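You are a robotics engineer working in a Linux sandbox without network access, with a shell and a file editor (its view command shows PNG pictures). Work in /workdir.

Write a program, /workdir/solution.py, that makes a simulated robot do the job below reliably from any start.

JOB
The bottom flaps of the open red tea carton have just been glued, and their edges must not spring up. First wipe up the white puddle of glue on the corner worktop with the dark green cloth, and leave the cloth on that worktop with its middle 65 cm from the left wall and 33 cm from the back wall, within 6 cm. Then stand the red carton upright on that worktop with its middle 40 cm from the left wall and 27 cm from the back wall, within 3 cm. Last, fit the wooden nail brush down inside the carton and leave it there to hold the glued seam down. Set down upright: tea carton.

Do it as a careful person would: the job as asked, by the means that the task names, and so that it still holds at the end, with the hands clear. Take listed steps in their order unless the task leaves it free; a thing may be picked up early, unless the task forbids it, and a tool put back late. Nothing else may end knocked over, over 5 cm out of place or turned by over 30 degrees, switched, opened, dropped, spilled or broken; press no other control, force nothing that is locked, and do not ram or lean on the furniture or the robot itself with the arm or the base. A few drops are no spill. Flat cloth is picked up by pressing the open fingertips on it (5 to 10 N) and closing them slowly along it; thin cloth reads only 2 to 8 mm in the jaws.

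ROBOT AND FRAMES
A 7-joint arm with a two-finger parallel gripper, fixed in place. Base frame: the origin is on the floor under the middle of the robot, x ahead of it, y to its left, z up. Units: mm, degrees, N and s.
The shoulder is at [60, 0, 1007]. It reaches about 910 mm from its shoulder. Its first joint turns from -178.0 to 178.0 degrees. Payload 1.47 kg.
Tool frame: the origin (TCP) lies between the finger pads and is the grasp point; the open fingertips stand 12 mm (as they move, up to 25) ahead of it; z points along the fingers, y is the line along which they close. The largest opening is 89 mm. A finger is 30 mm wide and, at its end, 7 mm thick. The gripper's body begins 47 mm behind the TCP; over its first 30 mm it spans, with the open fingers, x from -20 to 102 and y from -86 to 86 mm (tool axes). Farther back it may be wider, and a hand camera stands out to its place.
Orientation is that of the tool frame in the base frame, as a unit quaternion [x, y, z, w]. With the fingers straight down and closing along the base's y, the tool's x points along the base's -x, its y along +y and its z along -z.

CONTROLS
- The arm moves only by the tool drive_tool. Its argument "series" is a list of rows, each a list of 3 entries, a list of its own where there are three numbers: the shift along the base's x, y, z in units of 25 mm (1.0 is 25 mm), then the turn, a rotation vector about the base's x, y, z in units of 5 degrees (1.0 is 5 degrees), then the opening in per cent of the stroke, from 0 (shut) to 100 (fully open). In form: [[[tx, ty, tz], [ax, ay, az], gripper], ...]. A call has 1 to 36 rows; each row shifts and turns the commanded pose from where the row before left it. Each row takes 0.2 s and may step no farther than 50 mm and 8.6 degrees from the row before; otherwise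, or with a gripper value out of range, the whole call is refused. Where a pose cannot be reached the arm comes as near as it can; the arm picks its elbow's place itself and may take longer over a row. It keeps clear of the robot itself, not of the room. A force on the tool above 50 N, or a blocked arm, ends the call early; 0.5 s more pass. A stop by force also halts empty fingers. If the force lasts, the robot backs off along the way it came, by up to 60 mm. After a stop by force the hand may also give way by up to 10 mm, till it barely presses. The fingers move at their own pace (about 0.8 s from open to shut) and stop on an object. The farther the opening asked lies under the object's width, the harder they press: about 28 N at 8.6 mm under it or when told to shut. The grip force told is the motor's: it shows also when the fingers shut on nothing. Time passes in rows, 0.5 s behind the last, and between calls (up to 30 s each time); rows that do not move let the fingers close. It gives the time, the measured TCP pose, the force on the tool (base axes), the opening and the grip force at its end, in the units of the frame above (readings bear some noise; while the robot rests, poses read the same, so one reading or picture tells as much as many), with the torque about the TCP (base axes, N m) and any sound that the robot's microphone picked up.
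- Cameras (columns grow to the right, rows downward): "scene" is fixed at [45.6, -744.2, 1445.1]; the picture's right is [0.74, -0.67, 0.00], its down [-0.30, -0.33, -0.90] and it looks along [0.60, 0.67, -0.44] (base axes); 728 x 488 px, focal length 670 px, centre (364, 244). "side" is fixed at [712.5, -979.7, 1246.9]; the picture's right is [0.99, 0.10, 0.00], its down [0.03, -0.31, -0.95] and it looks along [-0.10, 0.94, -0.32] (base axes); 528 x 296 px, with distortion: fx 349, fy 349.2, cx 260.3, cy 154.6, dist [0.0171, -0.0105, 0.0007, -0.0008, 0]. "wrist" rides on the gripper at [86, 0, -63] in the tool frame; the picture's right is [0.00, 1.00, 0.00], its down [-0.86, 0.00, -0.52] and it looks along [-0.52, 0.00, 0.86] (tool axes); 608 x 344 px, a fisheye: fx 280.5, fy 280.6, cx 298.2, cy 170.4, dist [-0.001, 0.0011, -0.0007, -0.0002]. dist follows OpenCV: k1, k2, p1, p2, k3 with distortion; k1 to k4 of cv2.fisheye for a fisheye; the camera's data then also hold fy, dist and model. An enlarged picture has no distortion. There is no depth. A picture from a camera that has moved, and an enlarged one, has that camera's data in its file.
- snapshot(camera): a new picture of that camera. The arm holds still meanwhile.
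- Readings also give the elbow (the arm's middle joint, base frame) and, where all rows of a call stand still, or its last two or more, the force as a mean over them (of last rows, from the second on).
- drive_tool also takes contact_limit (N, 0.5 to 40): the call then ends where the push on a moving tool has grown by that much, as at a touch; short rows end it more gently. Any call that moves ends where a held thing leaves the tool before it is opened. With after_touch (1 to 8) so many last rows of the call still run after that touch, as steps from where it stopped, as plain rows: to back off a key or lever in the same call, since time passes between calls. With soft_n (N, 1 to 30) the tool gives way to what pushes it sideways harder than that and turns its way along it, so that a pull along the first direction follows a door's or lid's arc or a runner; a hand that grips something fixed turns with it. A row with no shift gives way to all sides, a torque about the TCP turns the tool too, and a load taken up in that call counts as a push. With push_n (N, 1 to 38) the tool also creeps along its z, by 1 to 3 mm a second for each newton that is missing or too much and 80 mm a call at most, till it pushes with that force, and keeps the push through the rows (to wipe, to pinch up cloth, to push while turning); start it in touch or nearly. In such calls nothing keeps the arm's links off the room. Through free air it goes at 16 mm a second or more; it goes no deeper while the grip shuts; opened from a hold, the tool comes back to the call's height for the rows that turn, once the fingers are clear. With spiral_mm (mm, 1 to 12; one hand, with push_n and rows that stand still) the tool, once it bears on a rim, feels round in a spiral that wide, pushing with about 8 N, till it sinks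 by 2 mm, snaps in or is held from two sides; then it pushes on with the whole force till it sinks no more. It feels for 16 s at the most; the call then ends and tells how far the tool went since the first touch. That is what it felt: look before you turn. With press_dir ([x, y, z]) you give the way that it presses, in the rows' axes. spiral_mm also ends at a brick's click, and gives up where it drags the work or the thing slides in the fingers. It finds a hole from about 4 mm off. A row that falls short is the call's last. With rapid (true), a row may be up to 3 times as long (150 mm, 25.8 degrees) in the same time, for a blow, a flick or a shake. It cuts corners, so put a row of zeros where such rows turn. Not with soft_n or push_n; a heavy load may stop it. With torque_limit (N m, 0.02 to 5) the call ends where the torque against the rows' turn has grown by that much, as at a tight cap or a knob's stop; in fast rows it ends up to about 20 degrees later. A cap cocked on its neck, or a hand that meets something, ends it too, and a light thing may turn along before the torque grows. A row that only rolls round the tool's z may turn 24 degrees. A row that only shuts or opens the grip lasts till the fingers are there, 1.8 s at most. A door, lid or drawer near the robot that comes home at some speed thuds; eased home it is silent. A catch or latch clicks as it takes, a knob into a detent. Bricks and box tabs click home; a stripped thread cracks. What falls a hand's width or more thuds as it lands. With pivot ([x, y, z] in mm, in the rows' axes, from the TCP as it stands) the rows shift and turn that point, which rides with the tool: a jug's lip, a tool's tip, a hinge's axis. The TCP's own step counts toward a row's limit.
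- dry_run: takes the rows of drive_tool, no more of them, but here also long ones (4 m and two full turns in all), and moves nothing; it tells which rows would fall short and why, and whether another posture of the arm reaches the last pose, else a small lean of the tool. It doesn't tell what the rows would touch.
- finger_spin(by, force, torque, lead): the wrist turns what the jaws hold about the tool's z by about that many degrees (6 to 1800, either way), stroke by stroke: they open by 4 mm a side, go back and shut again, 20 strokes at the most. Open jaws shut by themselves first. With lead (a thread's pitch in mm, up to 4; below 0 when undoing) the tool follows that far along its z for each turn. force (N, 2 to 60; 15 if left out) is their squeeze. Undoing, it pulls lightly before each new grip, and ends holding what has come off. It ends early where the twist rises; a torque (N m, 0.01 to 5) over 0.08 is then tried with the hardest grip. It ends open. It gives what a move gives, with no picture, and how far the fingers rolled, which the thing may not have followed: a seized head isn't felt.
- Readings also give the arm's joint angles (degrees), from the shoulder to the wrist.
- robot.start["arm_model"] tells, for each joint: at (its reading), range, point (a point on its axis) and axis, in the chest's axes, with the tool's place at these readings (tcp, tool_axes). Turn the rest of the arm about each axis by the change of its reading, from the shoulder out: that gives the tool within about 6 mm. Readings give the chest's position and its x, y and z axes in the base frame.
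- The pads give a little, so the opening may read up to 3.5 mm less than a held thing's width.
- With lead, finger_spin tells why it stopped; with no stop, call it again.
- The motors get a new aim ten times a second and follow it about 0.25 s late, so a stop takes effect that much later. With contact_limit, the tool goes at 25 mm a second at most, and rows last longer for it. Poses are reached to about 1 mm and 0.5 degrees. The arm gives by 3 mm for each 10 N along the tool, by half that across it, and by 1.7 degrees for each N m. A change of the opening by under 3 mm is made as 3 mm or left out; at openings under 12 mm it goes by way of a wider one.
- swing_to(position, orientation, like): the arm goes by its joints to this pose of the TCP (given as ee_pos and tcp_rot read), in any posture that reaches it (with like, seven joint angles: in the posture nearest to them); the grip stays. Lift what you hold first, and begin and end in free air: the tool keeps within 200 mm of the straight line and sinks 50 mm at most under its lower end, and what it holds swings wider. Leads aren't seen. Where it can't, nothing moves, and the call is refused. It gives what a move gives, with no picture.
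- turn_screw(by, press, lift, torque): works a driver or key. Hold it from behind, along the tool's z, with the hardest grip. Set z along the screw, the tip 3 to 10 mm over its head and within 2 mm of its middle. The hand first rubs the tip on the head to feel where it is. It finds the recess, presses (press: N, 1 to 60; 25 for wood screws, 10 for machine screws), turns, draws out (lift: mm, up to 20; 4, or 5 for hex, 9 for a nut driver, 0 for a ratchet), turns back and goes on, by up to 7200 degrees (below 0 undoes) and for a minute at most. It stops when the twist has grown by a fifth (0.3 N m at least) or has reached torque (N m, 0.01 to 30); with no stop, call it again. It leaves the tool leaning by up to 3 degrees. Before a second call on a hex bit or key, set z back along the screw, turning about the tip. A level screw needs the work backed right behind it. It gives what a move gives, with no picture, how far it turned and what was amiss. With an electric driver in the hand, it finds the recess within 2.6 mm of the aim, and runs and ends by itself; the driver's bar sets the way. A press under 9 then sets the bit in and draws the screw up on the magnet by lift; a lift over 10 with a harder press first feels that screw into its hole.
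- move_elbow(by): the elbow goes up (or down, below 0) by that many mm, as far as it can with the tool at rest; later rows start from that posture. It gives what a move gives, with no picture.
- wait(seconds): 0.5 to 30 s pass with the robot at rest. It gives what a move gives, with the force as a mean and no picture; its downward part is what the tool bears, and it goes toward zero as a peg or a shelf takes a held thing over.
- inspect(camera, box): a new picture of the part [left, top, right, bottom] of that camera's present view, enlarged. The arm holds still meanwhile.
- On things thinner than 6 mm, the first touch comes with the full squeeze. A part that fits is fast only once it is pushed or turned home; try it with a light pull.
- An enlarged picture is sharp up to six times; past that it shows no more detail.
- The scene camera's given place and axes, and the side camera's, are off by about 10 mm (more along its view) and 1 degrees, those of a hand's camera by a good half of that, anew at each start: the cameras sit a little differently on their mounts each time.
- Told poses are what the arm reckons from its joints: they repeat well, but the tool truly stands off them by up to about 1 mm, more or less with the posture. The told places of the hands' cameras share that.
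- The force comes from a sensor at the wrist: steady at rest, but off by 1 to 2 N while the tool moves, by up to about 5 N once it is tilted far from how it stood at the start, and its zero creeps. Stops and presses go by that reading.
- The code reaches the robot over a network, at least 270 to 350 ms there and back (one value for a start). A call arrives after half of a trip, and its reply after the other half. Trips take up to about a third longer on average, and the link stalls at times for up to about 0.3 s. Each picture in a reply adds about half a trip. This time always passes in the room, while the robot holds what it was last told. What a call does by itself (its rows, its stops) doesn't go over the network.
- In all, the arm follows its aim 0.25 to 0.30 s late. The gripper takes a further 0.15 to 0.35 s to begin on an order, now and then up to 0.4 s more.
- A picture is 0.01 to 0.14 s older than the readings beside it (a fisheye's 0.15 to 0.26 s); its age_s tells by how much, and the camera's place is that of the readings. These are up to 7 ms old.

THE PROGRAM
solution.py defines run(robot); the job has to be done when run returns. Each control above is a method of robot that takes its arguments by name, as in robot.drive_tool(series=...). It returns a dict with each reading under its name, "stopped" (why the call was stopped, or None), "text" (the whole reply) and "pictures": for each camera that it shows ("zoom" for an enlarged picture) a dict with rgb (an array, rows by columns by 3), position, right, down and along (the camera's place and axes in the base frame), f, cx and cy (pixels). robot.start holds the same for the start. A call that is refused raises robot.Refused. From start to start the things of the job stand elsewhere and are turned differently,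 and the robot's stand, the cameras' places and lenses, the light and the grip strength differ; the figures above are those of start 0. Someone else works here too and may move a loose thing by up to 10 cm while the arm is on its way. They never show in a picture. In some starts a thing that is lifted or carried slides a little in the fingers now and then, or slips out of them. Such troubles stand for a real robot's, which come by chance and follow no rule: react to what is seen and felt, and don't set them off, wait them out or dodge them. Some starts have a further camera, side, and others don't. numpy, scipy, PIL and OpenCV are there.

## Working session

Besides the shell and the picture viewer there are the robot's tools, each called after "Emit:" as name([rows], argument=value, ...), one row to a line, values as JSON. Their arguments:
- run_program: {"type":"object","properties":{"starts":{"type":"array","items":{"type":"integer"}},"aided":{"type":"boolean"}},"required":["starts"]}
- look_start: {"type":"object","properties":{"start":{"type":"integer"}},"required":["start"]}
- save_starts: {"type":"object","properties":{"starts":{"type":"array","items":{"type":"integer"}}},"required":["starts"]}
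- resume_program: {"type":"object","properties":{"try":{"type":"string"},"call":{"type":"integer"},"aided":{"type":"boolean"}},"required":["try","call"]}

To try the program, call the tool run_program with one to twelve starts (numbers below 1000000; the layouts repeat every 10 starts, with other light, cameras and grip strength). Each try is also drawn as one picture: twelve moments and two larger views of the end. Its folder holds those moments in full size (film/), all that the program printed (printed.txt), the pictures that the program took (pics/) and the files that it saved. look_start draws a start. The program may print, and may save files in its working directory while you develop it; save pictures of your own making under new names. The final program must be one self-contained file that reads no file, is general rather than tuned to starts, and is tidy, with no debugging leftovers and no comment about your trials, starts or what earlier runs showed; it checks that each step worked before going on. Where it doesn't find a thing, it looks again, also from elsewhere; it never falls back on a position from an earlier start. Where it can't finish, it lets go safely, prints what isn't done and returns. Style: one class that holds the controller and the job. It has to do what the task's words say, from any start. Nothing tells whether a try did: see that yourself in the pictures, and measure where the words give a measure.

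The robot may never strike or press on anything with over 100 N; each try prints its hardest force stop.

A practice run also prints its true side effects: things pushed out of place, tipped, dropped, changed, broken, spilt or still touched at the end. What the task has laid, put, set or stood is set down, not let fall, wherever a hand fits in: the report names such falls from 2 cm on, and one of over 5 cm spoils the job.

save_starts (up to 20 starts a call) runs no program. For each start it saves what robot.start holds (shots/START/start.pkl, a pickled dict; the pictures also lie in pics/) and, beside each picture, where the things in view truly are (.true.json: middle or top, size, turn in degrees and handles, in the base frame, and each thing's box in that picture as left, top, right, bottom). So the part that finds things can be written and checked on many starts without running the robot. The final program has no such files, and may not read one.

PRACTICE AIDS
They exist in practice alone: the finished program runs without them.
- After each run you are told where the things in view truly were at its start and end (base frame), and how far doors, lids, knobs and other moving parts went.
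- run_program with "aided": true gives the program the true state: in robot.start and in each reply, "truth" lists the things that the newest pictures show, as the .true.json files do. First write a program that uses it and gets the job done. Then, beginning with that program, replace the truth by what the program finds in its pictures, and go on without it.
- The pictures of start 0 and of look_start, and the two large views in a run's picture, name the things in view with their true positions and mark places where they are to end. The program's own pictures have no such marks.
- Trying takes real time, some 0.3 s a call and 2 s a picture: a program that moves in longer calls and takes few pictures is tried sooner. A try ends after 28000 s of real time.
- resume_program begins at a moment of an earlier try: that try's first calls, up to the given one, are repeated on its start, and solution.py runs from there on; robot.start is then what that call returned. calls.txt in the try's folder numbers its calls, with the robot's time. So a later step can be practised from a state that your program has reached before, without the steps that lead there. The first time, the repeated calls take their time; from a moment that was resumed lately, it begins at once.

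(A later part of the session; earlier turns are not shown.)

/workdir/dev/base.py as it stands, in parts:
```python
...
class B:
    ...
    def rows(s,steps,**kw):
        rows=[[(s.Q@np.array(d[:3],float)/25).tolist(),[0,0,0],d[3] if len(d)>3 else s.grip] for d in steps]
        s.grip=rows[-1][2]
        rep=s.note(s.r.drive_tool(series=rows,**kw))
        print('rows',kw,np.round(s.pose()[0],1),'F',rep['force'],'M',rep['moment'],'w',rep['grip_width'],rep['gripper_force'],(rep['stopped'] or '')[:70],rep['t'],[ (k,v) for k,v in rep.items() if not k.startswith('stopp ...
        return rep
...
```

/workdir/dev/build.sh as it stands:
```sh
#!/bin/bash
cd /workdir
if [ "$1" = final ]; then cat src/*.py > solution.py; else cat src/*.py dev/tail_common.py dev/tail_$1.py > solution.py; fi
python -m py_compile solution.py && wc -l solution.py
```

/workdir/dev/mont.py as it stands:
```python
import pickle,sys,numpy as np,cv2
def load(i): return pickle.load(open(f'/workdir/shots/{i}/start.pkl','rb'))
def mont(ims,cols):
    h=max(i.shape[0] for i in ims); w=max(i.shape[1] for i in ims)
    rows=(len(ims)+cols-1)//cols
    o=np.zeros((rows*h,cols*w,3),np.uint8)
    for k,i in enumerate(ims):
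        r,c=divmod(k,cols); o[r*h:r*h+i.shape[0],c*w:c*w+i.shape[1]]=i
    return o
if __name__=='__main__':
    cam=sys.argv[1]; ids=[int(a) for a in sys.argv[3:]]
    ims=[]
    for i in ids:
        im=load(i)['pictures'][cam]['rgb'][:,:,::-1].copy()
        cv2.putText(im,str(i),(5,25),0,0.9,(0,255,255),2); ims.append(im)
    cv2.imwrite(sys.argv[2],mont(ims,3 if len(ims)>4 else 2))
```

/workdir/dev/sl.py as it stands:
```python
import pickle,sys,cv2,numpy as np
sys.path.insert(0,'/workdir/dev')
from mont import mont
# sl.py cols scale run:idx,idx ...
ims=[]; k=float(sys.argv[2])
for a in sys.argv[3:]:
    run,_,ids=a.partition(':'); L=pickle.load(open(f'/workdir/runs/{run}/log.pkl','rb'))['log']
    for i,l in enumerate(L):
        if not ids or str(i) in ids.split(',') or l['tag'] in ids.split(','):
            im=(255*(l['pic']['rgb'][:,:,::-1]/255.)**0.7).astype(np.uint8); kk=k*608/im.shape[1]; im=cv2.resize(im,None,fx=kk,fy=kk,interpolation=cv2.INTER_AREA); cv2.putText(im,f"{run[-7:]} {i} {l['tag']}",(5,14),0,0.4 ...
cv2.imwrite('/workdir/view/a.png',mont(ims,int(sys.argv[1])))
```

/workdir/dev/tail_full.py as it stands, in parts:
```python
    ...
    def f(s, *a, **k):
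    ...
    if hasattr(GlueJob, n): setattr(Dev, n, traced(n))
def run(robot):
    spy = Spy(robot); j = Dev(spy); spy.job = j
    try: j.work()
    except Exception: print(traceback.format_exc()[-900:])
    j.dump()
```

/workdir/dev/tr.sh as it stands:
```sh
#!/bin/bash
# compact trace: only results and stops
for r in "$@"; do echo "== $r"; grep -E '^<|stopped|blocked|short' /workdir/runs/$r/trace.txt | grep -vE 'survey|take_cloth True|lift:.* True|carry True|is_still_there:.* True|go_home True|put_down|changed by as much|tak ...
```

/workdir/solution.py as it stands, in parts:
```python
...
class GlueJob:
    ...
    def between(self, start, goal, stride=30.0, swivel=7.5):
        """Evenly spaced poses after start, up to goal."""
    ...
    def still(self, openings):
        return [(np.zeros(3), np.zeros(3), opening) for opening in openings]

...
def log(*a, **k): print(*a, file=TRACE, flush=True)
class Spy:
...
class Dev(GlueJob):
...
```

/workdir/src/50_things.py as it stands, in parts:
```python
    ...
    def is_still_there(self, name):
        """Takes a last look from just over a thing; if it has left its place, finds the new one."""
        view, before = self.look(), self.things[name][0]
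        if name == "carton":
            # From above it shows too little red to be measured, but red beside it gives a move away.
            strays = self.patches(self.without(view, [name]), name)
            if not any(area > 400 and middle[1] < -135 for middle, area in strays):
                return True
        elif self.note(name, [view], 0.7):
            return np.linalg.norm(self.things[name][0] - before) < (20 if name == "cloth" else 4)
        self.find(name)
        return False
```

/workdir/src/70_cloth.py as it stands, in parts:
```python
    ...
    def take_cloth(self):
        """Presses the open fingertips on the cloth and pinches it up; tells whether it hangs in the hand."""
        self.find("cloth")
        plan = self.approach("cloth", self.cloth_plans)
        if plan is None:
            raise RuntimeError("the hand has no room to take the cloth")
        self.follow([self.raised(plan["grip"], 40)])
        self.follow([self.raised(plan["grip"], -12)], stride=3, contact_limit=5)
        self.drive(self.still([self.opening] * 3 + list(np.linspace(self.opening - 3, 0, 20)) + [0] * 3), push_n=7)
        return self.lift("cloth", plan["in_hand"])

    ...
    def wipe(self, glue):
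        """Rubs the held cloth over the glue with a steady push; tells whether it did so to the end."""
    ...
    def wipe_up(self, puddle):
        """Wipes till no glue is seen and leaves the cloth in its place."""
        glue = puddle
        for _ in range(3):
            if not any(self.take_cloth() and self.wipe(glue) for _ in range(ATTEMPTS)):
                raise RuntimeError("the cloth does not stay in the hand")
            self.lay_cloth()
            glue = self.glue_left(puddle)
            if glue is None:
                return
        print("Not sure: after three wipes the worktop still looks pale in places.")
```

View /workdir/runs/015_start3/film.png

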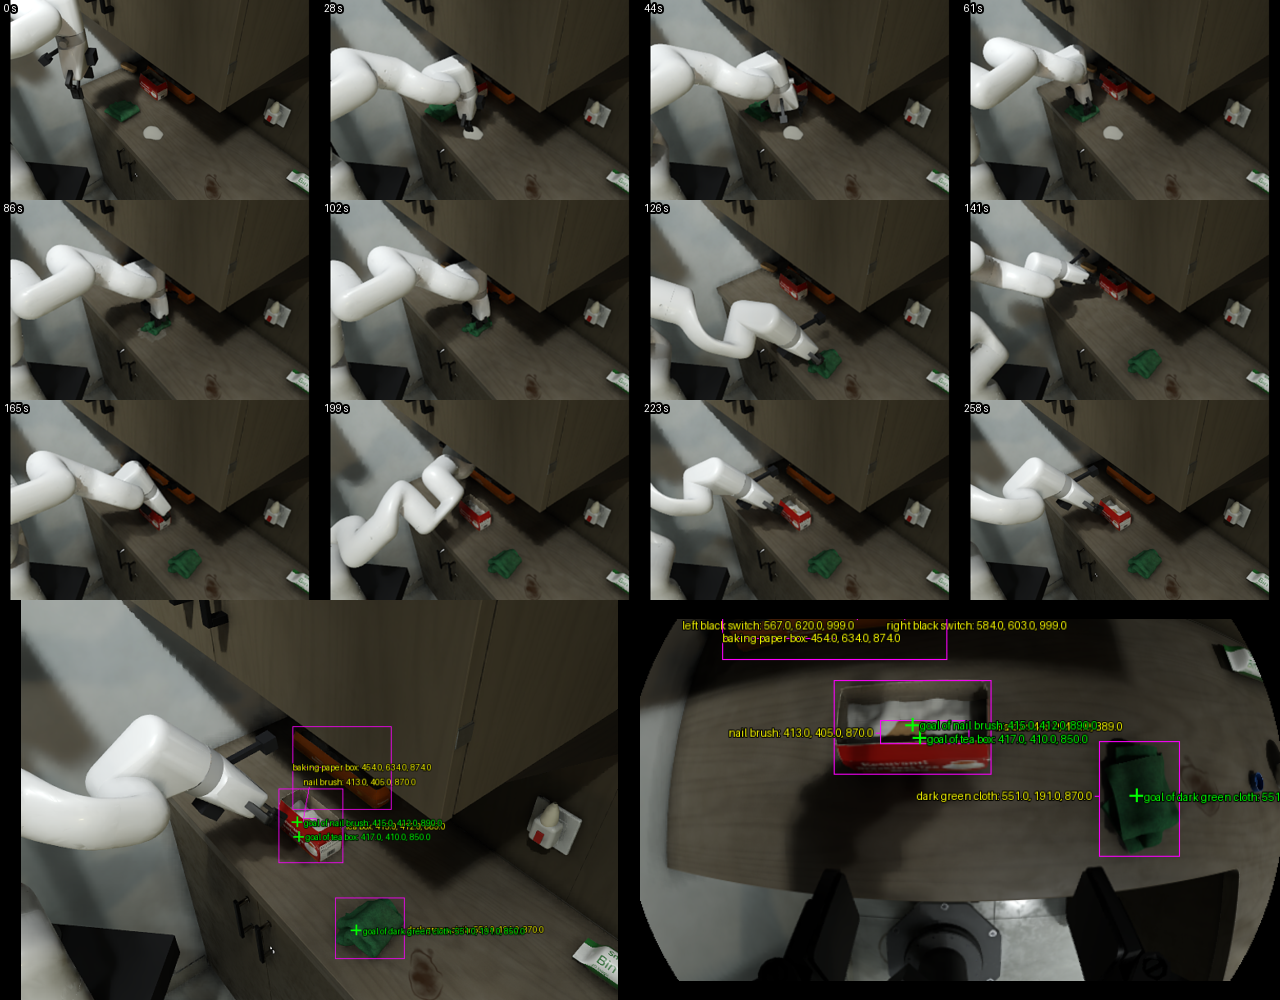

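```bash
cd /workdir; for s in 4 5 6 7 8; do grep -E 'find:cloth \[|still_there:cloth|choose:cloth' runs/015_start$s/trace.txt | head -8 | sed -E 's/, arr3//g; s/TRUE \(([^)]*)\).*/T \1/' | cut -c1-85; echo; done | head -40; python dev/sl.py 4 0.55 015_start4:10 015_start5:10 015_start6:10 015_start7:10 015_start4:11 015_start5:11 015_start6:11 015_start7:11
```

```text
< find:cloth [282.2, -355.1, 18.0] yaw 14.4 T [283.5, -353.7, 13.8], 45.15
< choose:cloth {grip:([282.2, -355.1, 28.0])} cost 0
  #24 look 10 is_still_there:cloth
< find:cloth [282.2, -355.6, 18.0] yaw 5.6 T [283.5, -353.7, 13.8], 45.15
< is_still_there:cloth False 
< choose:cloth {grip:([282.2, -355.6, 28.0])} cost 0
< find:cloth [652.4, -327.2, 18.0] yaw 12.5 T [654.0, -328.7, 21.8], 45.15
< find:cloth [651.9, -327.3, 18.0] yaw 12.7 T [654.0, -328.7, 21.8], 45.15

< find:cloth [282.5, -357.1, 18.0] yaw 14.2 T [284.8, -355.9, 15.4], 135.25
< choose:cloth {grip:([282.5, -357.1, 28.0])} cost 0
  #24 look 10 is_still_there:cloth
< find:cloth [282.4, -357.1, 18.0] yaw 14.4 T [284.8, -355.9, 15.4], 135.25
< is_still_there:cloth False 
< choose:cloth {grip:([282.4, -357.1, 28.0])} cost 0
< find:cloth [651.7, -326.8, 18.0] yaw 13.6 T [655.9, -328.1, 22.4], 135.25
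< find:cloth [651.6, -327.1, 18.0] yaw 13.7 T [655.9, -328.1, 22.4], 135.25

< find:cloth [282.3, -355.9, 18.0] yaw 5.2 T [285.7, -355.6, 13.9], 45.15
< choose:cloth {grip:([282.3, -355.9, 28.0])} cost 0
  #24 look 10 is_still_there:cloth
< find:cloth [282.0, -355.8, 18.0] yaw 13.9 T [285.7, -355.6, 13.9], 45.15
< is_still_there:cloth False 
< choose:cloth {grip:([282.0, -355.8, 28.0])} cost 0
< find:cloth [644.9, -328.8, 18.0] yaw 15.6 T [649.8, -331.3, 20.9], 45.15
< find:cloth [645.0, -329.1, 18.0] yaw 15.8 T [649.8, -331.3, 20.9], 45.15

< find:cloth [281.4, -354.2, 18.0] yaw 14.2 T [282.8, -352.6, 14.1], 45.09
< choose:cloth {grip:([281.4, -354.2, 28.0])} cost 0
  #24 look 10 is_still_there:cloth
< find:cloth [281.0, -354.1, 18.0] yaw 14.2 T [282.8, -352.6, 14.1], 45.09
< is_still_there:cloth False 
< choose:cloth {grip:([281.0, -354.1, 28.0])} cost 0
< find:cloth [648.1, -329.5, 18.0] yaw 13.5 T [651.2, -330.1, 20.1], 45.09
< find:cloth [648.0, -329.5, 18.0] yaw 13.8 T [651.2, -330.1, 20.1], 45.09

< find:cloth [280.6, -355.1, 18.0] yaw 5.6 T [283.9, -354.7, 13.8], 45.06
< choose:cloth {grip:([280.6, -355.1, 28.0])} cost 0
  #24 look 10 is_still_there:cloth
< find:cloth [280.7, -355.0, 18.0] yaw 14.2 T [283.9, -354.7, 13.8], 45.06
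```

View /workdir/view/a.png

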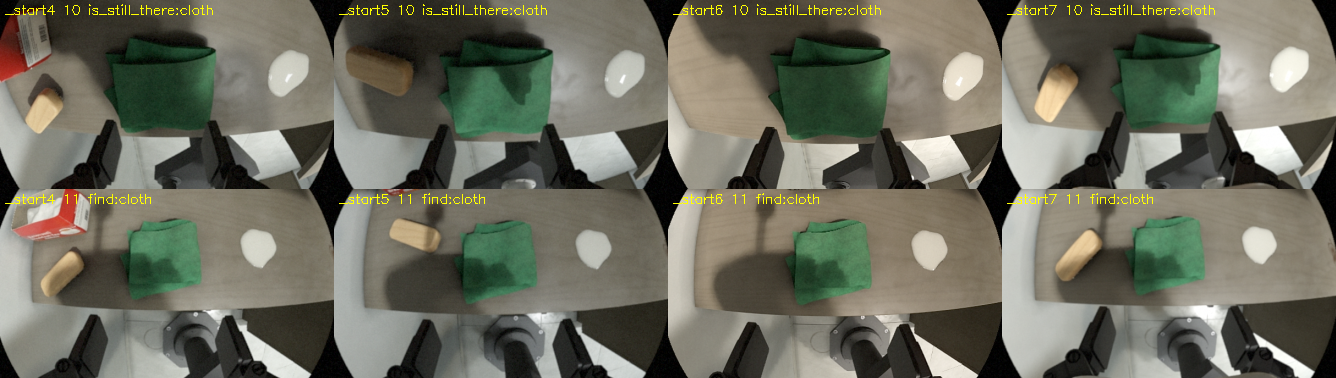

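```bash
cd /workdir; sed -i 's/elif self.note(name, \[view\], 0.7):/elif self.note(name, [view], 0.4 if name == "cloth" else 0.7):/' src/50_things.py; dev/build.sh full
```

```text
1318 solution.py
```

Emit:
run_program(starts=[20,21,22,23,24,25,26,27,28,29], aided=true)

```text
start 20: the program ran to its end; ended at 274 s after 104 calls; force stops 0; side effects: none; picture: runs/016_start20/film.png
truly, at the start (base frame, mm): dark green cloth middle [552.0, 113.0, 863.0], its own corners [[598.0, 173.0, 855.0], [588.0, 162.0, 861.0], [612.0, 145.0, 855.0], [555.0, 180.0, 864.0]], 29% lying open; corner worktop top [675.0, -35.0, 850.0], turned -90.0 degrees; tea box middle [735.0, 176.0, 889.0], turned -90.0 degrees; nail brush middle [583.0, 296.0, 867.0], turned 21.0 degrees
truly, at the end (base frame, mm): dark green cloth middle [574.0, -254.0, 869.0], its own corners [[619.0, -242.0, 854.0], [604.0, -202.0, 853.0], [627.0, -217.0, 858.0], [559.0, -195.0, 855.0]], 23% lying open; corner worktop top [675.0, -35.0, 850.0], turned -90.0 degrees; tea box middle [634.0, -3.0, 889.0], turned -90.0 degrees; nail brush middle [641.0, -4.0, 870.0], turned 94.0 degrees; right black switch middle [889.0, 13.0, 999.0], turned to -6.0 degrees (shut -6.0, open 6.0); left black switch middle [889.0, 37.0, 999.0], turned to -6.0 degrees (shut -6.0, open 6.0); baking paper box middle [820.0, 150.0, 874.0], turned -90.0 degrees
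truly, parts that move: right black switch turns from -6 (shut) to 6 (open) degrees: -6 at the start, -6 to -6 on the way, -6 at the end; left black switch turns from -6 (shut) to 6 (open) degrees: -6 at the start, -6 to -6 on the way, -6 at the end; night light switch turns from -8 (shut) to 8 (open) degrees: -8 at the start, -8 to -8 on the way, -8 at the end
The job is done.

start 21: the program ran to its end; ended at 343 s after 120 calls; force stops 0; side effects: none; picture: runs/016_start21/film.png
truly, at the start (base frame, mm): dark green cloth middle [311.0, 470.0, 863.0], its own corners [[300.0, 545.0, 855.0], [301.0, 531.0, 861.0], [330.0, 536.0, 855.0], [265.0, 520.0, 864.0]], 29% lying open; corner worktop top [502.0, 453.0, 850.0], turned -45.0 degrees; tea box middle [410.0, 536.0, 889.0], turned -45.0 degrees; nail brush middle [179.0, 630.0, 867.0], turned -99.0 degrees; mug middle [422.0, 442.0, 1379.0], turned -165.0 degrees
truly, at the end (base frame, mm): dark green cloth middle [591.0, 228.0, 869.0], its own corners [[546.0, 243.0, 853.0], [541.0, 243.0, 856.0], [557.0, 261.0, 854.0], [534.0, 214.0, 859.0]], 22% lying open; corner worktop top [502.0, 453.0, 850.0], turned -45.0 degrees; tea box middle [447.0, 446.0, 889.0], turned -45.0 degrees; nail brush middle [458.0, 435.0, 870.0], turned -47.0 degrees; mug middle [422.0, 442.0, 1379.0], turned -165.0 degrees; right black switch middle [619.0, 638.0, 999.0], turned to -6.0 degrees (shut -6.0, open 6.0); left black switch middle [602.0, 655.0, 999.0], turned to -6.0 degrees (shut -6.0, open 6.0); baking paper box middle [486.0, 674.0, 874.0], turned -45.0 degrees
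truly, parts that move: right black switch turns from -6 (shut) to 6 (open) degrees: -6 at the start, -6 to -6 on the way, -6 at the end; left black switch turns from -6 (shut) to 6 (open) degrees: -6 at the start, -6 to -6 on the way, -6 at the end; night light switch turns from -8 (shut) to 8 (open) degrees: -8 at the start, -8 to -8 on the way, -8 at the end
The job is done.

start 22: the program ran to its end; ended at 252 s after 91 calls; force stops 0; side effects: none; picture: runs/016_start22/film.png
truly, at the start (base frame, mm): dark green cloth middle [311.0, 400.0, 863.0], its own corners [[300.0, 474.0, 855.0], [301.0, 460.0, 861.0], [330.0, 465.0, 855.0], [265.0, 449.0, 864.0]], 29% lying open; corner worktop top [502.0, 382.0, 850.0], turned -45.0 degrees; tea box middle [311.0, 624.0, 889.0], turned -45.0 degrees; nail brush middle [208.0, 496.0, 867.0], turned 141.0 degrees
truly, at the end (base frame, mm): dark green cloth middle [594.0, 154.0, 869.0], its own corners [[615.0, 201.0, 853.0], [588.0, 210.0, 859.0], [612.0, 218.0, 870.0], [551.0, 191.0, 854.0]], 23% lying open; corner worktop top [502.0, 382.0, 850.0], turned -45.0 degrees; tea box middle [453.0, 377.0, 889.0], turned -45.0 degrees; nail brush middle [465.0, 365.0, 870.0], turned 134.0 degrees; right black switch middle [619.0, 567.0, 999.0], turned to -6.0 degrees (shut -6.0, open 6.0); left black switch middle [602.0, 584.0, 999.0], turned to -6.0 degrees (shut -6.0, open 6.0); baking paper box middle [468.0, 621.0, 874.0], turned -45.0 degrees
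truly, parts that move: right black switch turns from -6 (shut) to 6 (open) degrees: -6 at the start, -6 to -6 on the way, -6 at the end; left black switch turns from -6 (shut) to 6 (open) degrees: -6 at the start, -6 to -6 on the way, -6 at the end; night light switch turns from -8 (shut) to 8 (open) degrees: -8 at the start, -8 to -8 on the way, -8 at the end
The job is done.

start 23: the program ran to its end; ended at 278 s after 98 calls; force stops 0; side effects: none; picture: runs/016_start23/film.png
truly, at the start (base frame, mm): dark green cloth middle [275.0, 435.0, 863.0], its own corners [[265.0, 510.0, 855.0], [266.0, 495.0, 861.0], [295.0, 500.0, 855.0], [230.0, 485.0, 864.0]], 29% lying open; corner worktop top [467.0, 417.0, 850.0], turned -45.0 degrees; tea box middle [385.0, 591.0, 889.0], turned -45.0 degrees; nail brush middle [241.0, 735.0, 867.0], turned -31.0 degrees
truly, at the end (base frame, mm): dark green cloth middle [548.0, 193.0, 870.0], its own corners [[570.0, 234.0, 855.0], [539.0, 251.0, 856.0], [565.0, 257.0, 862.0], [504.0, 229.0, 854.0]], 22% lying open; corner worktop top [467.0, 417.0, 850.0], turned -45.0 degrees; tea box middle [412.0, 411.0, 889.0], turned -45.0 degrees; nail brush middle [410.0, 404.0, 870.0], turned -48.0 degrees; right black switch middle [584.0, 603.0, 999.0], turned to -6.0 degrees (shut -6.0, open 6.0); left black switch middle [567.0, 620.0, 999.0], turned to -6.0 degrees (shut -6.0, open 6.0); baking paper box middle [455.0, 634.0, 874.0], turned -45.0 degrees
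truly, parts that move: right black switch turns from -6 (shut) to 6 (open) degrees: -6 at the start, -6 to -6 on the way, -6 at the end; left black switch turns from -6 (shut) to 6 (open) degrees: -6 at the start, -6 to -6 on the way, -6 at the end; night light switch turns from -8 (shut) to 8 (open) degrees: -8 at the start, -8 to -8 on the way, -8 at the end
The job is done.

start 24: the program ran to its end; ended at 281 s after 95 calls; force stops 0; side effects: none; picture: runs/016_start24/film.png
truly, at the start (base frame, mm): dark green cloth middle [204.0, 506.0, 863.0], its own corners [[194.0, 580.0, 855.0], [195.0, 566.0, 861.0], [224.0, 571.0, 855.0], [159.0, 555.0, 864.0]], 29% lying open; corner worktop top [396.0, 488.0, 850.0], turned -45.0 degrees; tea box middle [115.0, 706.0, 889.0], turned -45.0 degrees; nail brush middle [63.0, 610.0, 867.0], turned -10.0 degrees
truly, at the end (base frame, mm): dark green cloth middle [486.0, 261.0, 870.0], its own corners [[510.0, 305.0, 853.0], [481.0, 317.0, 858.0], [505.0, 325.0, 869.0], [442.0, 294.0, 854.0]], 22% lying open; corner worktop top [396.0, 488.0, 850.0], turned -45.0 degrees; tea box middle [345.0, 482.0, 889.0], turned -45.0 degrees; nail brush middle [355.0, 473.0, 870.0], turned -45.0 degrees; right black switch middle [513.0, 673.0, 999.0], turned to -6.0 degrees (shut -6.0, open 6.0); night light switch middle [757.0, 382.0, 996.0], turned to -8.0 degrees (shut -8.0, open 8.0); left black switch middle [496.0, 690.0, 999.0], turned to -6.0 degrees (shut -6.0, open 6.0); night light middle [777.0, 402.0, 1020.0], turned -45.0 degrees; bottle top middle [693.0, 85.0, 857.0], turned -45.0 degrees
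truly, parts that move: right black switch turns from -6 (shut) to 6 (open) degrees: -6 at the start, -6 to -6 on the way, -6 at the end; night light switch turns from -8 (shut) to 8 (open) degrees: -8 at the start, -8 to -8 on the way, -8 at the end; left black switch turns from -6 (shut) to 6 (open) degrees: -6 at the start, -6 to -6 on the way, -6 at the end
The job is done.

start 25: the program ran to its end; ended at 289 s after 107 calls; force stops 0; side effects: none; picture: runs/016_start25/film.png
truly, at the start (base frame, mm): dark green cloth middle [435.0, -275.0, 863.0], its own corners [[510.0, -265.0, 855.0], [495.0, -266.0, 861.0], [501.0, -295.0, 855.0], [485.0, -230.0, 864.0]], 29% lying open; corner worktop top [417.0, -467.0, 850.0], turned -135.0 degrees; tea box middle [673.0, -293.0, 889.0], turned -135.0 degrees; nail brush middle [562.0, -211.0, 867.0], turned 23.0 degrees
truly, at the end (base frame, mm): dark green cloth middle [191.0, -550.0, 869.0], its own corners [[234.0, -574.0, 853.0], [251.0, -537.0, 853.0], [256.0, -564.0, 859.0], [215.0, -534.0, 853.0]], 23% lying open; corner worktop top [417.0, -467.0, 850.0], turned -135.0 degrees; tea box middle [409.0, -412.0, 889.0], turned -134.0 degrees; nail brush middle [404.0, -421.0, 870.0], turned 45.0 degrees; mug middle [406.0, -387.0, 1379.0], turned 105.0 degrees; baking paper box middle [658.0, -431.0, 874.0], turned -135.0 degrees; left black switch middle [620.0, -567.0, 999.0], turned to -6.0 degrees (shut -6.0, open 6.0); right black switch middle [603.0, -584.0, 999.0], turned to -6.0 degrees (shut -6.0, open 6.0)
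truly, parts that move: left black switch turns from -6 (shut) to 6 (open) degrees: -6 at the start, -6 to -6 on the way, -6 at the end; right black switch turns from -6 (shut) to 6 (open) degrees: -6 at the start, -6 to -6 on the way, -6 at the end; night light switch turns from -8 (shut) to 8 (open) degrees: -8 at the start, -8 to -8 on the way, -8 at the end
The job is done.

start 26: the program ran to its end; ended at 335 s after 115 calls; force stops 0; side effects: none; picture: runs/016_start26/film.png
truly, at the start (base frame, mm): dark green cloth middle [205.0, 506.0, 863.0], its own corners [[194.0, 580.0, 855.0], [195.0, 566.0, 861.0], [224.0, 571.0, 855.0], [159.0, 555.0, 864.0]], 29% lying open; corner worktop top [396.0, 488.0, 850.0], turned -45.0 degrees; tea box middle [213.0, 808.0, 889.0], turned -45.0 degrees; nail brush middle [282.0, 620.0, 867.0], turned -44.0 degrees
truly, at the end (base frame, mm): dark green cloth middle [480.0, 263.0, 869.0], its own corners [[501.0, 307.0, 853.0], [472.0, 321.0, 855.0], [494.0, 327.0, 863.0], [431.0, 298.0, 854.0]], 23% lying open; corner worktop top [396.0, 488.0, 850.0], turned -45.0 degrees; tea box middle [345.0, 484.0, 889.0], turned -44.0 degrees; nail brush middle [363.0, 474.0, 870.0], turned 137.0 degrees; right black switch middle [513.0, 673.0, 999.0], turned to -6.0 degrees (shut -6.0, open 6.0); night light switch middle [757.0, 382.0, 996.0], turned to -8.0 degrees (shut -8.0, open 8.0); left black switch middle [496.0, 690.0, 999.0], turned to -6.0 degrees (shut -6.0, open 6.0); night light middle [777.0, 402.0, 1020.0], turned -45.0 degrees; bottle top middle [693.0, 85.0, 857.0], turned -45.0 degrees
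truly, parts that move: night light switch turns from -8 (shut) to 8 (open) degrees: -8 at the start, -8 to -8 on the way, -8 at the end; right black switch turns from -6 (shut) to 6 (open) degrees: -6 at the start, -6 to -6 on the way, -6 at the end; left black switch turns from -6 (shut) to 6 (open) degrees: -6 at the start, -6 to -6 on the way, -6 at the end
The job is done.

start 27: the program ran to its end; ended at 283 s after 100 calls; force stops 0; side effects: none; picture: runs/016_start27/film.png
truly, at the start (base frame, mm): dark green cloth middle [275.0, 506.0, 863.0], its own corners [[265.0, 581.0, 855.0], [265.0, 566.0, 861.0], [295.0, 571.0, 855.0], [230.0, 555.0, 864.0]], 29% lying open; corner worktop top [466.0, 488.0, 850.0], turned -45.0 degrees; tea box middle [436.0, 634.0, 889.0], turned -45.0 degrees; nail brush middle [169.0, 610.0, 867.0], turned -3.0 degrees; spray bottle trigger middle [630.0, -234.0, 1075.0], turned to -0.0 degrees (shut 0.0, open 20.0)
truly, at the end (base frame, mm): dark green cloth middle [552.0, 259.0, 869.0], its own corners [[573.0, 302.0, 855.0], [540.0, 316.0, 854.0], [566.0, 323.0, 862.0], [503.0, 293.0, 855.0]], 23% lying open; corner worktop top [466.0, 488.0, 850.0], turned -45.0 degrees; tea box middle [418.0, 475.0, 889.0], turned -44.0 degrees; nail brush middle [432.0, 466.0, 870.0], turned 139.0 degrees; right black switch middle [584.0, 673.0, 999.0], turned to -6.0 degrees (shut -6.0, open 6.0); left black switch middle [567.0, 690.0, 999.0], turned to -6.0 degrees (shut -6.0, open 6.0); night light switch middle [827.0, 382.0, 996.0], turned to -8.0 degrees (shut -8.0, open 8.0)
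truly, parts that move: spray bottle trigger turns from 0 (shut) to 20 (open) degrees: -0 at the start, -0 to -0 on the way, -0 at the end; right black switch turns from -6 (shut) to 6 (open) degrees: -6 at the start, -6 to -6 on the way, -6 at the end; left black switch turns from -6 (shut) to 6 (open) degrees: -6 at the start, -6 to -6 on the way, -6 at the end; night light switch turns from -8 (shut) to 8 (open) degrees: -8 at the start, -8 to -8 on the way, -8 at the end
The job is done.

start 28: the program ran to its end; ended at 284 s after 98 calls; force stops 0; side effects: none; picture: runs/016_start28/film.png
truly, at the start (base frame, mm): dark green cloth middle [275.0, 506.0, 863.0], its own corners [[265.0, 580.0, 855.0], [266.0, 566.0, 861.0], [295.0, 571.0, 855.0], [230.0, 555.0, 864.0]], 29% lying open; corner worktop top [467.0, 488.0, 850.0], turned -45.0 degrees; tea box middle [238.0, 722.0, 889.0], turned -45.0 degrees; nail brush middle [180.0, 635.0, 867.0], turned -169.0 degrees
truly, at the end (base frame, mm): dark green cloth middle [556.0, 259.0, 871.0], its own corners [[581.0, 307.0, 853.0], [550.0, 316.0, 860.0], [575.0, 322.0, 871.0], [515.0, 295.0, 854.0]], 21% lying open; corner worktop top [467.0, 488.0, 850.0], turned -45.0 degrees; tea box middle [416.0, 479.0, 889.0], turned -45.0 degrees; nail brush middle [428.0, 469.0, 870.0], turned 135.0 degrees; right black switch middle [584.0, 673.0, 999.0], turned to -6.0 degrees (shut -6.0, open 6.0); left black switch middle [567.0, 690.0, 999.0], turned to -6.0 degrees (shut -6.0, open 6.0); baking paper box middle [431.0, 728.0, 874.0], turned -45.0 degrees; night light switch middle [828.0, 382.0, 996.0], turned to -8.0 degrees (shut -8.0, open 8.0)
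truly, parts that move: right black switch turns from -6 (shut) to 6 (open) degrees: -6 at the start, -6 to -6 on the way, -6 at the end; left black switch turns from -6 (shut) to 6 (open) degrees: -6 at the start, -6 to -6 on the way, -6 at the end; night light switch turns from -8 (shut) to 8 (open) degrees: -8 at the start, -8 to -8 on the way, -8 at the end
The job is done.

start 29: the program ran to its end; ended at 273 s after 93 calls; force stops 0; side effects: none; picture: runs/016_start29/film.png
truly, at the start (base frame, mm): dark green cloth middle [452.0, 163.0, 863.0], its own corners [[498.0, 223.0, 855.0], [488.0, 212.0, 861.0], [512.0, 195.0, 855.0], [455.0, 230.0, 864.0]], 29% lying open; corner worktop top [575.0, 15.0, 850.0], turned -90.0 degrees; tea box middle [613.0, 236.0, 889.0], turned -90.0 degrees; nail brush middle [481.0, 369.0, 867.0], turned 114.0 degrees
truly, at the end (base frame, mm): dark green cloth middle [478.0, -210.0, 871.0], its own corners [[527.0, -192.0, 853.0], [514.0, -167.0, 862.0], [537.0, -179.0, 874.0], [477.0, -159.0, 853.0]], 21% lying open; corner worktop top [575.0, 15.0, 850.0], turned -90.0 degrees; tea box middle [534.0, 49.0, 889.0], turned -89.0 degrees; nail brush middle [533.0, 60.0, 870.0], turned 92.0 degrees; right black switch middle [789.0, 63.0, 999.0], turned to -6.0 degrees (shut -6.0, open 6.0); left black switch middle [789.0, 87.0, 999.0], turned to -6.0 degrees (shut -6.0, open 6.0); baking paper box middle [720.0, 194.0, 874.0], turned -90.0 degrees
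truly, parts that move: right black switch turns from -6 (shut) to 6 (open) degrees: -6 at the start, -6 to -6 on the way, -6 at the end; left black switch turns from -6 (shut) to 6 (open) degrees: -6 at the start, -6 to -6 on the way, -6 at the end; night light switch turns from -8 (shut) to 8 (open) degrees: -8 at the start, -8 to -8 on the way, -8 at the end
The job is done.
```

```bash
cd /workdir; for s in 20 21 22 23 24 25 26 27 28 29; do W=210 dev/tr.sh 016_start$s | grep -vE 'find:|wipe True|glue_left None|insert_brush|done|choose:cloth' | sed -E 's/\{grip[^}]*\}//; s/ J\[[^]]*\]//; s/; the comm.*//' | tr '\n' ' '; echo; done
```

```text
== 016_start20 < choose:carton  cost 0 < is_still_there:carton False  < choose:carton  cost 0 < choose:brush  cost 0 < in hand [30.3, 0, 35.4] true [30.2, -0, 34.8] < feel_into_carton 37.01  
== 016_start21 < choose:carton  cost 0 < choose:brush  cost 0 < is_still_there:brush False  < choose:brush  cost 0   #76 drive29  t212 p[213, -383, 65] yaw152 tilt[6, 12] F[0.1, -0.1, -0.1] w24.8 row 7: the held thing left the tool < carry False  < feel_into_carton 0  < choose:brush  cost 0 < in hand [30.3, 0, 35.4] true [29.2, 0.9, 35.3] < feel_into_carton 37.59  
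== 016_start22 < choose:carton  cost 0 < choose:brush  cost 0 < in hand [-30.3, -0, 35.4] true [-28.9, 0.3, 37.1] < feel_into_carton 38.26  
== 016_start23 < choose:carton  cost 0 < choose:brush  cost 14 < is_still_there:brush False  < choose:brush  cost 14 < in hand [20.1, -0, 47.5] true [22.9, -1.3, 46.8] < feel_into_carton 40.20  
== 016_start24 < choose:carton  cost 0 < choose:brush  cost 0 < in hand [30.3, 0, 35.4] true [30.6, 0.1, 35.2] < feel_into_carton 37.59  
== 016_start25 < choose:carton  cost 0 < lift:carton False  < take:carton False  < choose:carton  cost 0 < choose:brush  cost 0 < in hand [-30.3, -0, 35.4] true [-32.8, -1, 32.6] < feel_into_carton 38.58  
== 016_start26   #27 drive26 {'push_n': 7} t64 p[281, -354, 36] yaw90 tilt[0, 0] F[-0.2, -0.5, 4] w58.8 row 6: the held thing left the tool < lift:cloth False  < take_cloth False  < choose:carton  cost 1 < take:carton False  < choose:carton  cost 0 < choose:brush  cost 2 < in hand [-33, -0, 29.9] true [-33.6, 0, 29.9] < feel_into_carton 37.04  
== 016_start27 < choose:carton  cost 0 < choose:brush  cost 0 < is_still_there:brush False  < choose:brush  cost 0 < in hand [-30.3, 0, 35.4] true [-27.8, -0.1, 36.6] < feel_into_carton 37.62  
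== 016_start28 < choose:carton  cost 0 < choose:brush  cost 0 < is_still_there:brush False  < choose:brush  cost 0 < in hand [30.3, 0, 35.4] true [31.5, 0.5, 34] < feel_into_carton 36.28  
== 016_start29 < choose:carton  cost 0 < choose:brush  cost 0 < in hand [30.3, 0, 35.4] true [28.8, 0.4, 38.7] < feel_into_carton 39.13  
```

```bash
cd /workdir; f(){ sed -E 's/, arr3//g; s/ J\[[^]]*\]//; s/; the comm.*//; s/stopped in //; s/the force on the tool changed.*/FORCE/; s/\{.contact_limit.: /cl/; s/TRUE \(([^)]*)\).*/T \1/' | cut -c1-125; }; grep -A19 'glue_left None' runs/016_start25/trace.txt | tail -n 17| f; grep 'find:carton \[' runs/016_start25/trace.txt | sed -n 2p | f; echo; grep -A14 'glue_left None' runs/016_start26/trace.txt | tail -n 8 | f; grep 'find:carton \[' runs/016_start26/trace.txt | head -2 | f; echo; for s in 21 23 27 28; do grep -E 'find:brush \[|choose:brush' runs/016_start$s/trace.txt | f | cut -c1-90; done; grep -B3 -A4 'left the tool' runs/016_start26/trace.txt | f
```

```text
< find:carton [128.2, -168.8, 39.0] yaw -0.2 T [127.0, -171.2, 41.2], -0.01
< choose:carton {grip:([192.2, -171.1, 74.1])} cost 0
  #49 drive3  t140 p[127, -289, 135] yaw90 tilt[52, 0] F[0.4, 0.0, -0.3] w28.0 
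  #50 drive12  t143 p[353, -400, 195] yaw90 tilt[38, 0] F[0.4, 0.1, 0.0] w28.0 
< go_home True 
  #51 drive13  t147 p[186, -192, 121] yaw91 tilt[24, -8] F[0.3, 0.1, -0.7] w28.0 
  #52 look 15 is_still_there:carton
< is_still_there:carton True 
  #53 drive19 cl3} t152 p[192, -170, 75] yaw92 tilt[24, -8] F[0.3, 0.4, 0.0] w28.0 
  #54 drive6  t154 p[192, -170, 74] yaw92 tilt[24, -8] F[0.4, 0.5, -0.1] w0.0 
  #55 drive4  t156 p[192, -170, 74] yaw92 tilt[24, -8] F[0.6, 0.8, -0.2] w23.6 
  #56 drive10  t159 p[184, -197, 133] yaw92 tilt[24, -8] F[0.3, 0.3, -0.6] w23.6 
< lift:carton False 
< take:carton False 
  #57 drive3  t161 p[184, -197, 133] yaw92 tilt[24, -8] F[0.2, 0.5, -0.2] w88.8 
  #58 drive8  t164 p[127, -292, 135] yaw90 tilt[52, 0] F[0.4, 0.2, 0.0] w88.8 
  #59 look 16 find:carton
< find:carton [96.0, -215.0, 39.0] yaw 1.9 T [94.5, -217.9, 41.2], 1.99

  #62 look 17 is_still_there:carton
< is_still_there:carton True 
  #63 drive19 cl3} t176 p[137, -147, 97] yaw93 tilt[33, -7] F[-0.4, -0.7, 1.8] w27.6 row 12: FORCE
  #64 drive10  t179 p[130, -184, 149] yaw93 tilt[33, -7] F[-0.1, -0.1, 0.3] w27.6 
< take:carton False 
  #65 drive3  t181 p[131, -184, 149] yaw93 tilt[33, -7] F[0.0, 0.0, 0.3] w88.5 
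  #66 drive9  t184 p[108, -251, 136] yaw105 tilt[50, 14] F[0.0, -0.2, 0.5] w88.5 
  #67 look 18 find:carton
< find:carton [76.6, -133.5, 39.0] yaw 0.4 T [77.1, -136.9, 39.6], 0.12
< find:carton [134.1, -150.3, 39.0] yaw -0.3 T [135.2, -153.8, 39.6], 0.12

< find:brush [78.7, -333.2, 17.0] yaw -53.4 T [79.7, -333.4, 17.8], -54.02
< choose:brush {grip:([101.6, -364.0, 43.4])} cost 0
< choose:brush {grip:([159.1, -409.1, 43.4])} cost 0
< find:brush [156.7, -369.8, 17.0] yaw 142.9 T [157.4, -370.2, 17.8], -38.02
< choose:brush {grip:([187.3, -393.0, 43.4])} cost 0
< find:brush [49.7, -167.8, 17.0] yaw 14.1 T [48.1, -167.1, 18.8], 14.15
< choose:brush {grip:([93.0, -160.6, 43.9])} cost 14
< find:brush [49.9, -167.5, 17.0] yaw 14.7 T [48.1, -167.1, 18.8], 14.15
< choose:brush {grip:([93.1, -159.8, 43.9])} cost 14
< find:brush [132.9, -355.6, 17.0] yaw -137.4 T [131.8, -356.8, 19.1], 42.18
< choose:brush {grip:([161.1, -329.6, 43.4])} cost 0
< choose:brush {grip:([159.2, -407.4, 43.4])} cost 0
< find:brush [124.0, -329.2, 17.0] yaw 56.9 T [122.9, -327.7, 17.8], -123.98
< choose:brush {grip:([103.0, -361.3, 43.4])} cost 0
< choose:brush {grip:([204.7, -353.7, 43.4])} cost 0
< is_still_there:cloth True 
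  #25 drive2  t57 p[282, -356, 68] yaw90 tilt[0, 0] F[-0.2, -0.1, -0.1] w66.9 
  #26 drive19 cl5} t61 p[281, -355, 34] yaw90 tilt[0, 0] F[-0.4, -0.8, 3.9] w67.2 row 15: FORCE
  #27 drive26 {'push_n': 7} t64 p[281, -354, 36] yaw90 tilt[0, 0] F[-0.2, -0.5, 4.0] w58.8 row 6: the held thing left the too
  #28 drive11  t70 p[281, -354, 35] yaw90 tilt[0, 0] F[-0.2, 0.6, 2.0] w71.7 
  #29 drive10  t73 p[282, -354, 99] yaw90 tilt[0, 0] F[0.1, -0.3, 0.0] w71.7 
< lift:cloth False 
< take_cloth False 
```

```bash
cd /workdir; python - <<'E'
def sub(f,a,b):
    s=open(f).read(); assert a in s,(f,a); open(f,'w').write(s.replace(a,b,1))
sub('src/70_cloth.py','''        self.drive(self.still([self.opening] * 3 + list(np.linspace(self.opening - 3, 0, 20)) + [0] * 3), push_n=7)
''','''        for _ in range(3):
            width = self.state["grip_width"]
            if not self.drive(self.still([width] * 3 + list(np.arange(width - 3.4, 0, -3.4)) + [0] * 4), push_n=7):
                break
''')
sub('src/70_cloth.py','any(self.take_cloth() and self.wipe(glue)','any((self.held or self.take_cloth()) and self.wipe(glue)')
s=open('dev/tail_full.py').read()
s=s.replace('def run(robot):','''class Faulty(Dev):
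    fault = None
    def drop(s):
        o = s.opening; s.drive(s.still([s.state['grip_width'] + 14] * 4 + [o] * 4)); s.fault = None; log('< DROPPED')
    def wiping_lanes(s, glue):
        c = super().wiping_lanes(glue)
        if s.fault and s.fault[0] == 'partial': n = s.fault[1]; s.fault = None; return c[:n]
        return c
    def drive(s, rows, **o):
        if s.fault and s.fault[0] == 'wipe' and len(rows) > 40 and 'push_n' in o:
            super().drive(rows[:12], **o); s.fault = None; super().drive([(np.array([0, 0, 8.]), np.zeros(3), 60)] * 5 + s.still([0] * 6)); log('< DROPPED'); return 'left the tool'
        return super().drive(rows, **o)
    def follow(s, poses, stride=30., swivel=7.5, **o):
        if s.fault and s.fault[0] == s.held and stride == 18:
            path = [s.pose]
            for p in poses: path += s.between(path[-1], p, 5, 2)
            k = next(i for i, p in enumerate(path) if np.linalg.norm((p[0] - poses[-1][0])[:2]) <= s.fault[1])
            super().follow(path[4:k:4] + [path[k]], stride, swivel); s.drop(); return False
        return super().follow(poses, stride, swivel, **o)
FAULTS = {}
def run(robot):''').replace("spy = Spy(robot); j = Dev(spy); spy.job = j","""spy = Spy(robot); j = Faulty(spy); spy.job = j
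    if FAULTS:
        c = np.array(spy.T['tea box']['centre'][:2]); j.fault = min(FAULTS.items(), key=lambda f: np.linalg.norm(c - f[0]))[1]; log('< fault', j.fault)""")
open('dev/tail_full.py','w').write(s)
E
cat > dev/faults.sh <<'E'
#!/bin/bash
cd /workdir; dev/build.sh full; sed -i "s/^FAULTS = {}/FAULTS = $1/" solution.py
E
chmod +x dev/faults.sh; dev/faults.sh "{(735,176):('partial',2),(410,536):('wipe',0),(311,624):('carton',120),(115,706):('brush',100),(673,-293):('brush',45),(436,634):('brush',70),(238,722):('brush',135),(613,236):('partial',4)}"; grep -n '^FAULTS' solution.py | cut -c1-60
```

```text
1343 solution.py
1336:FAULTS = {(735,176):('partial',2),(410,536):('wipe',0),
```

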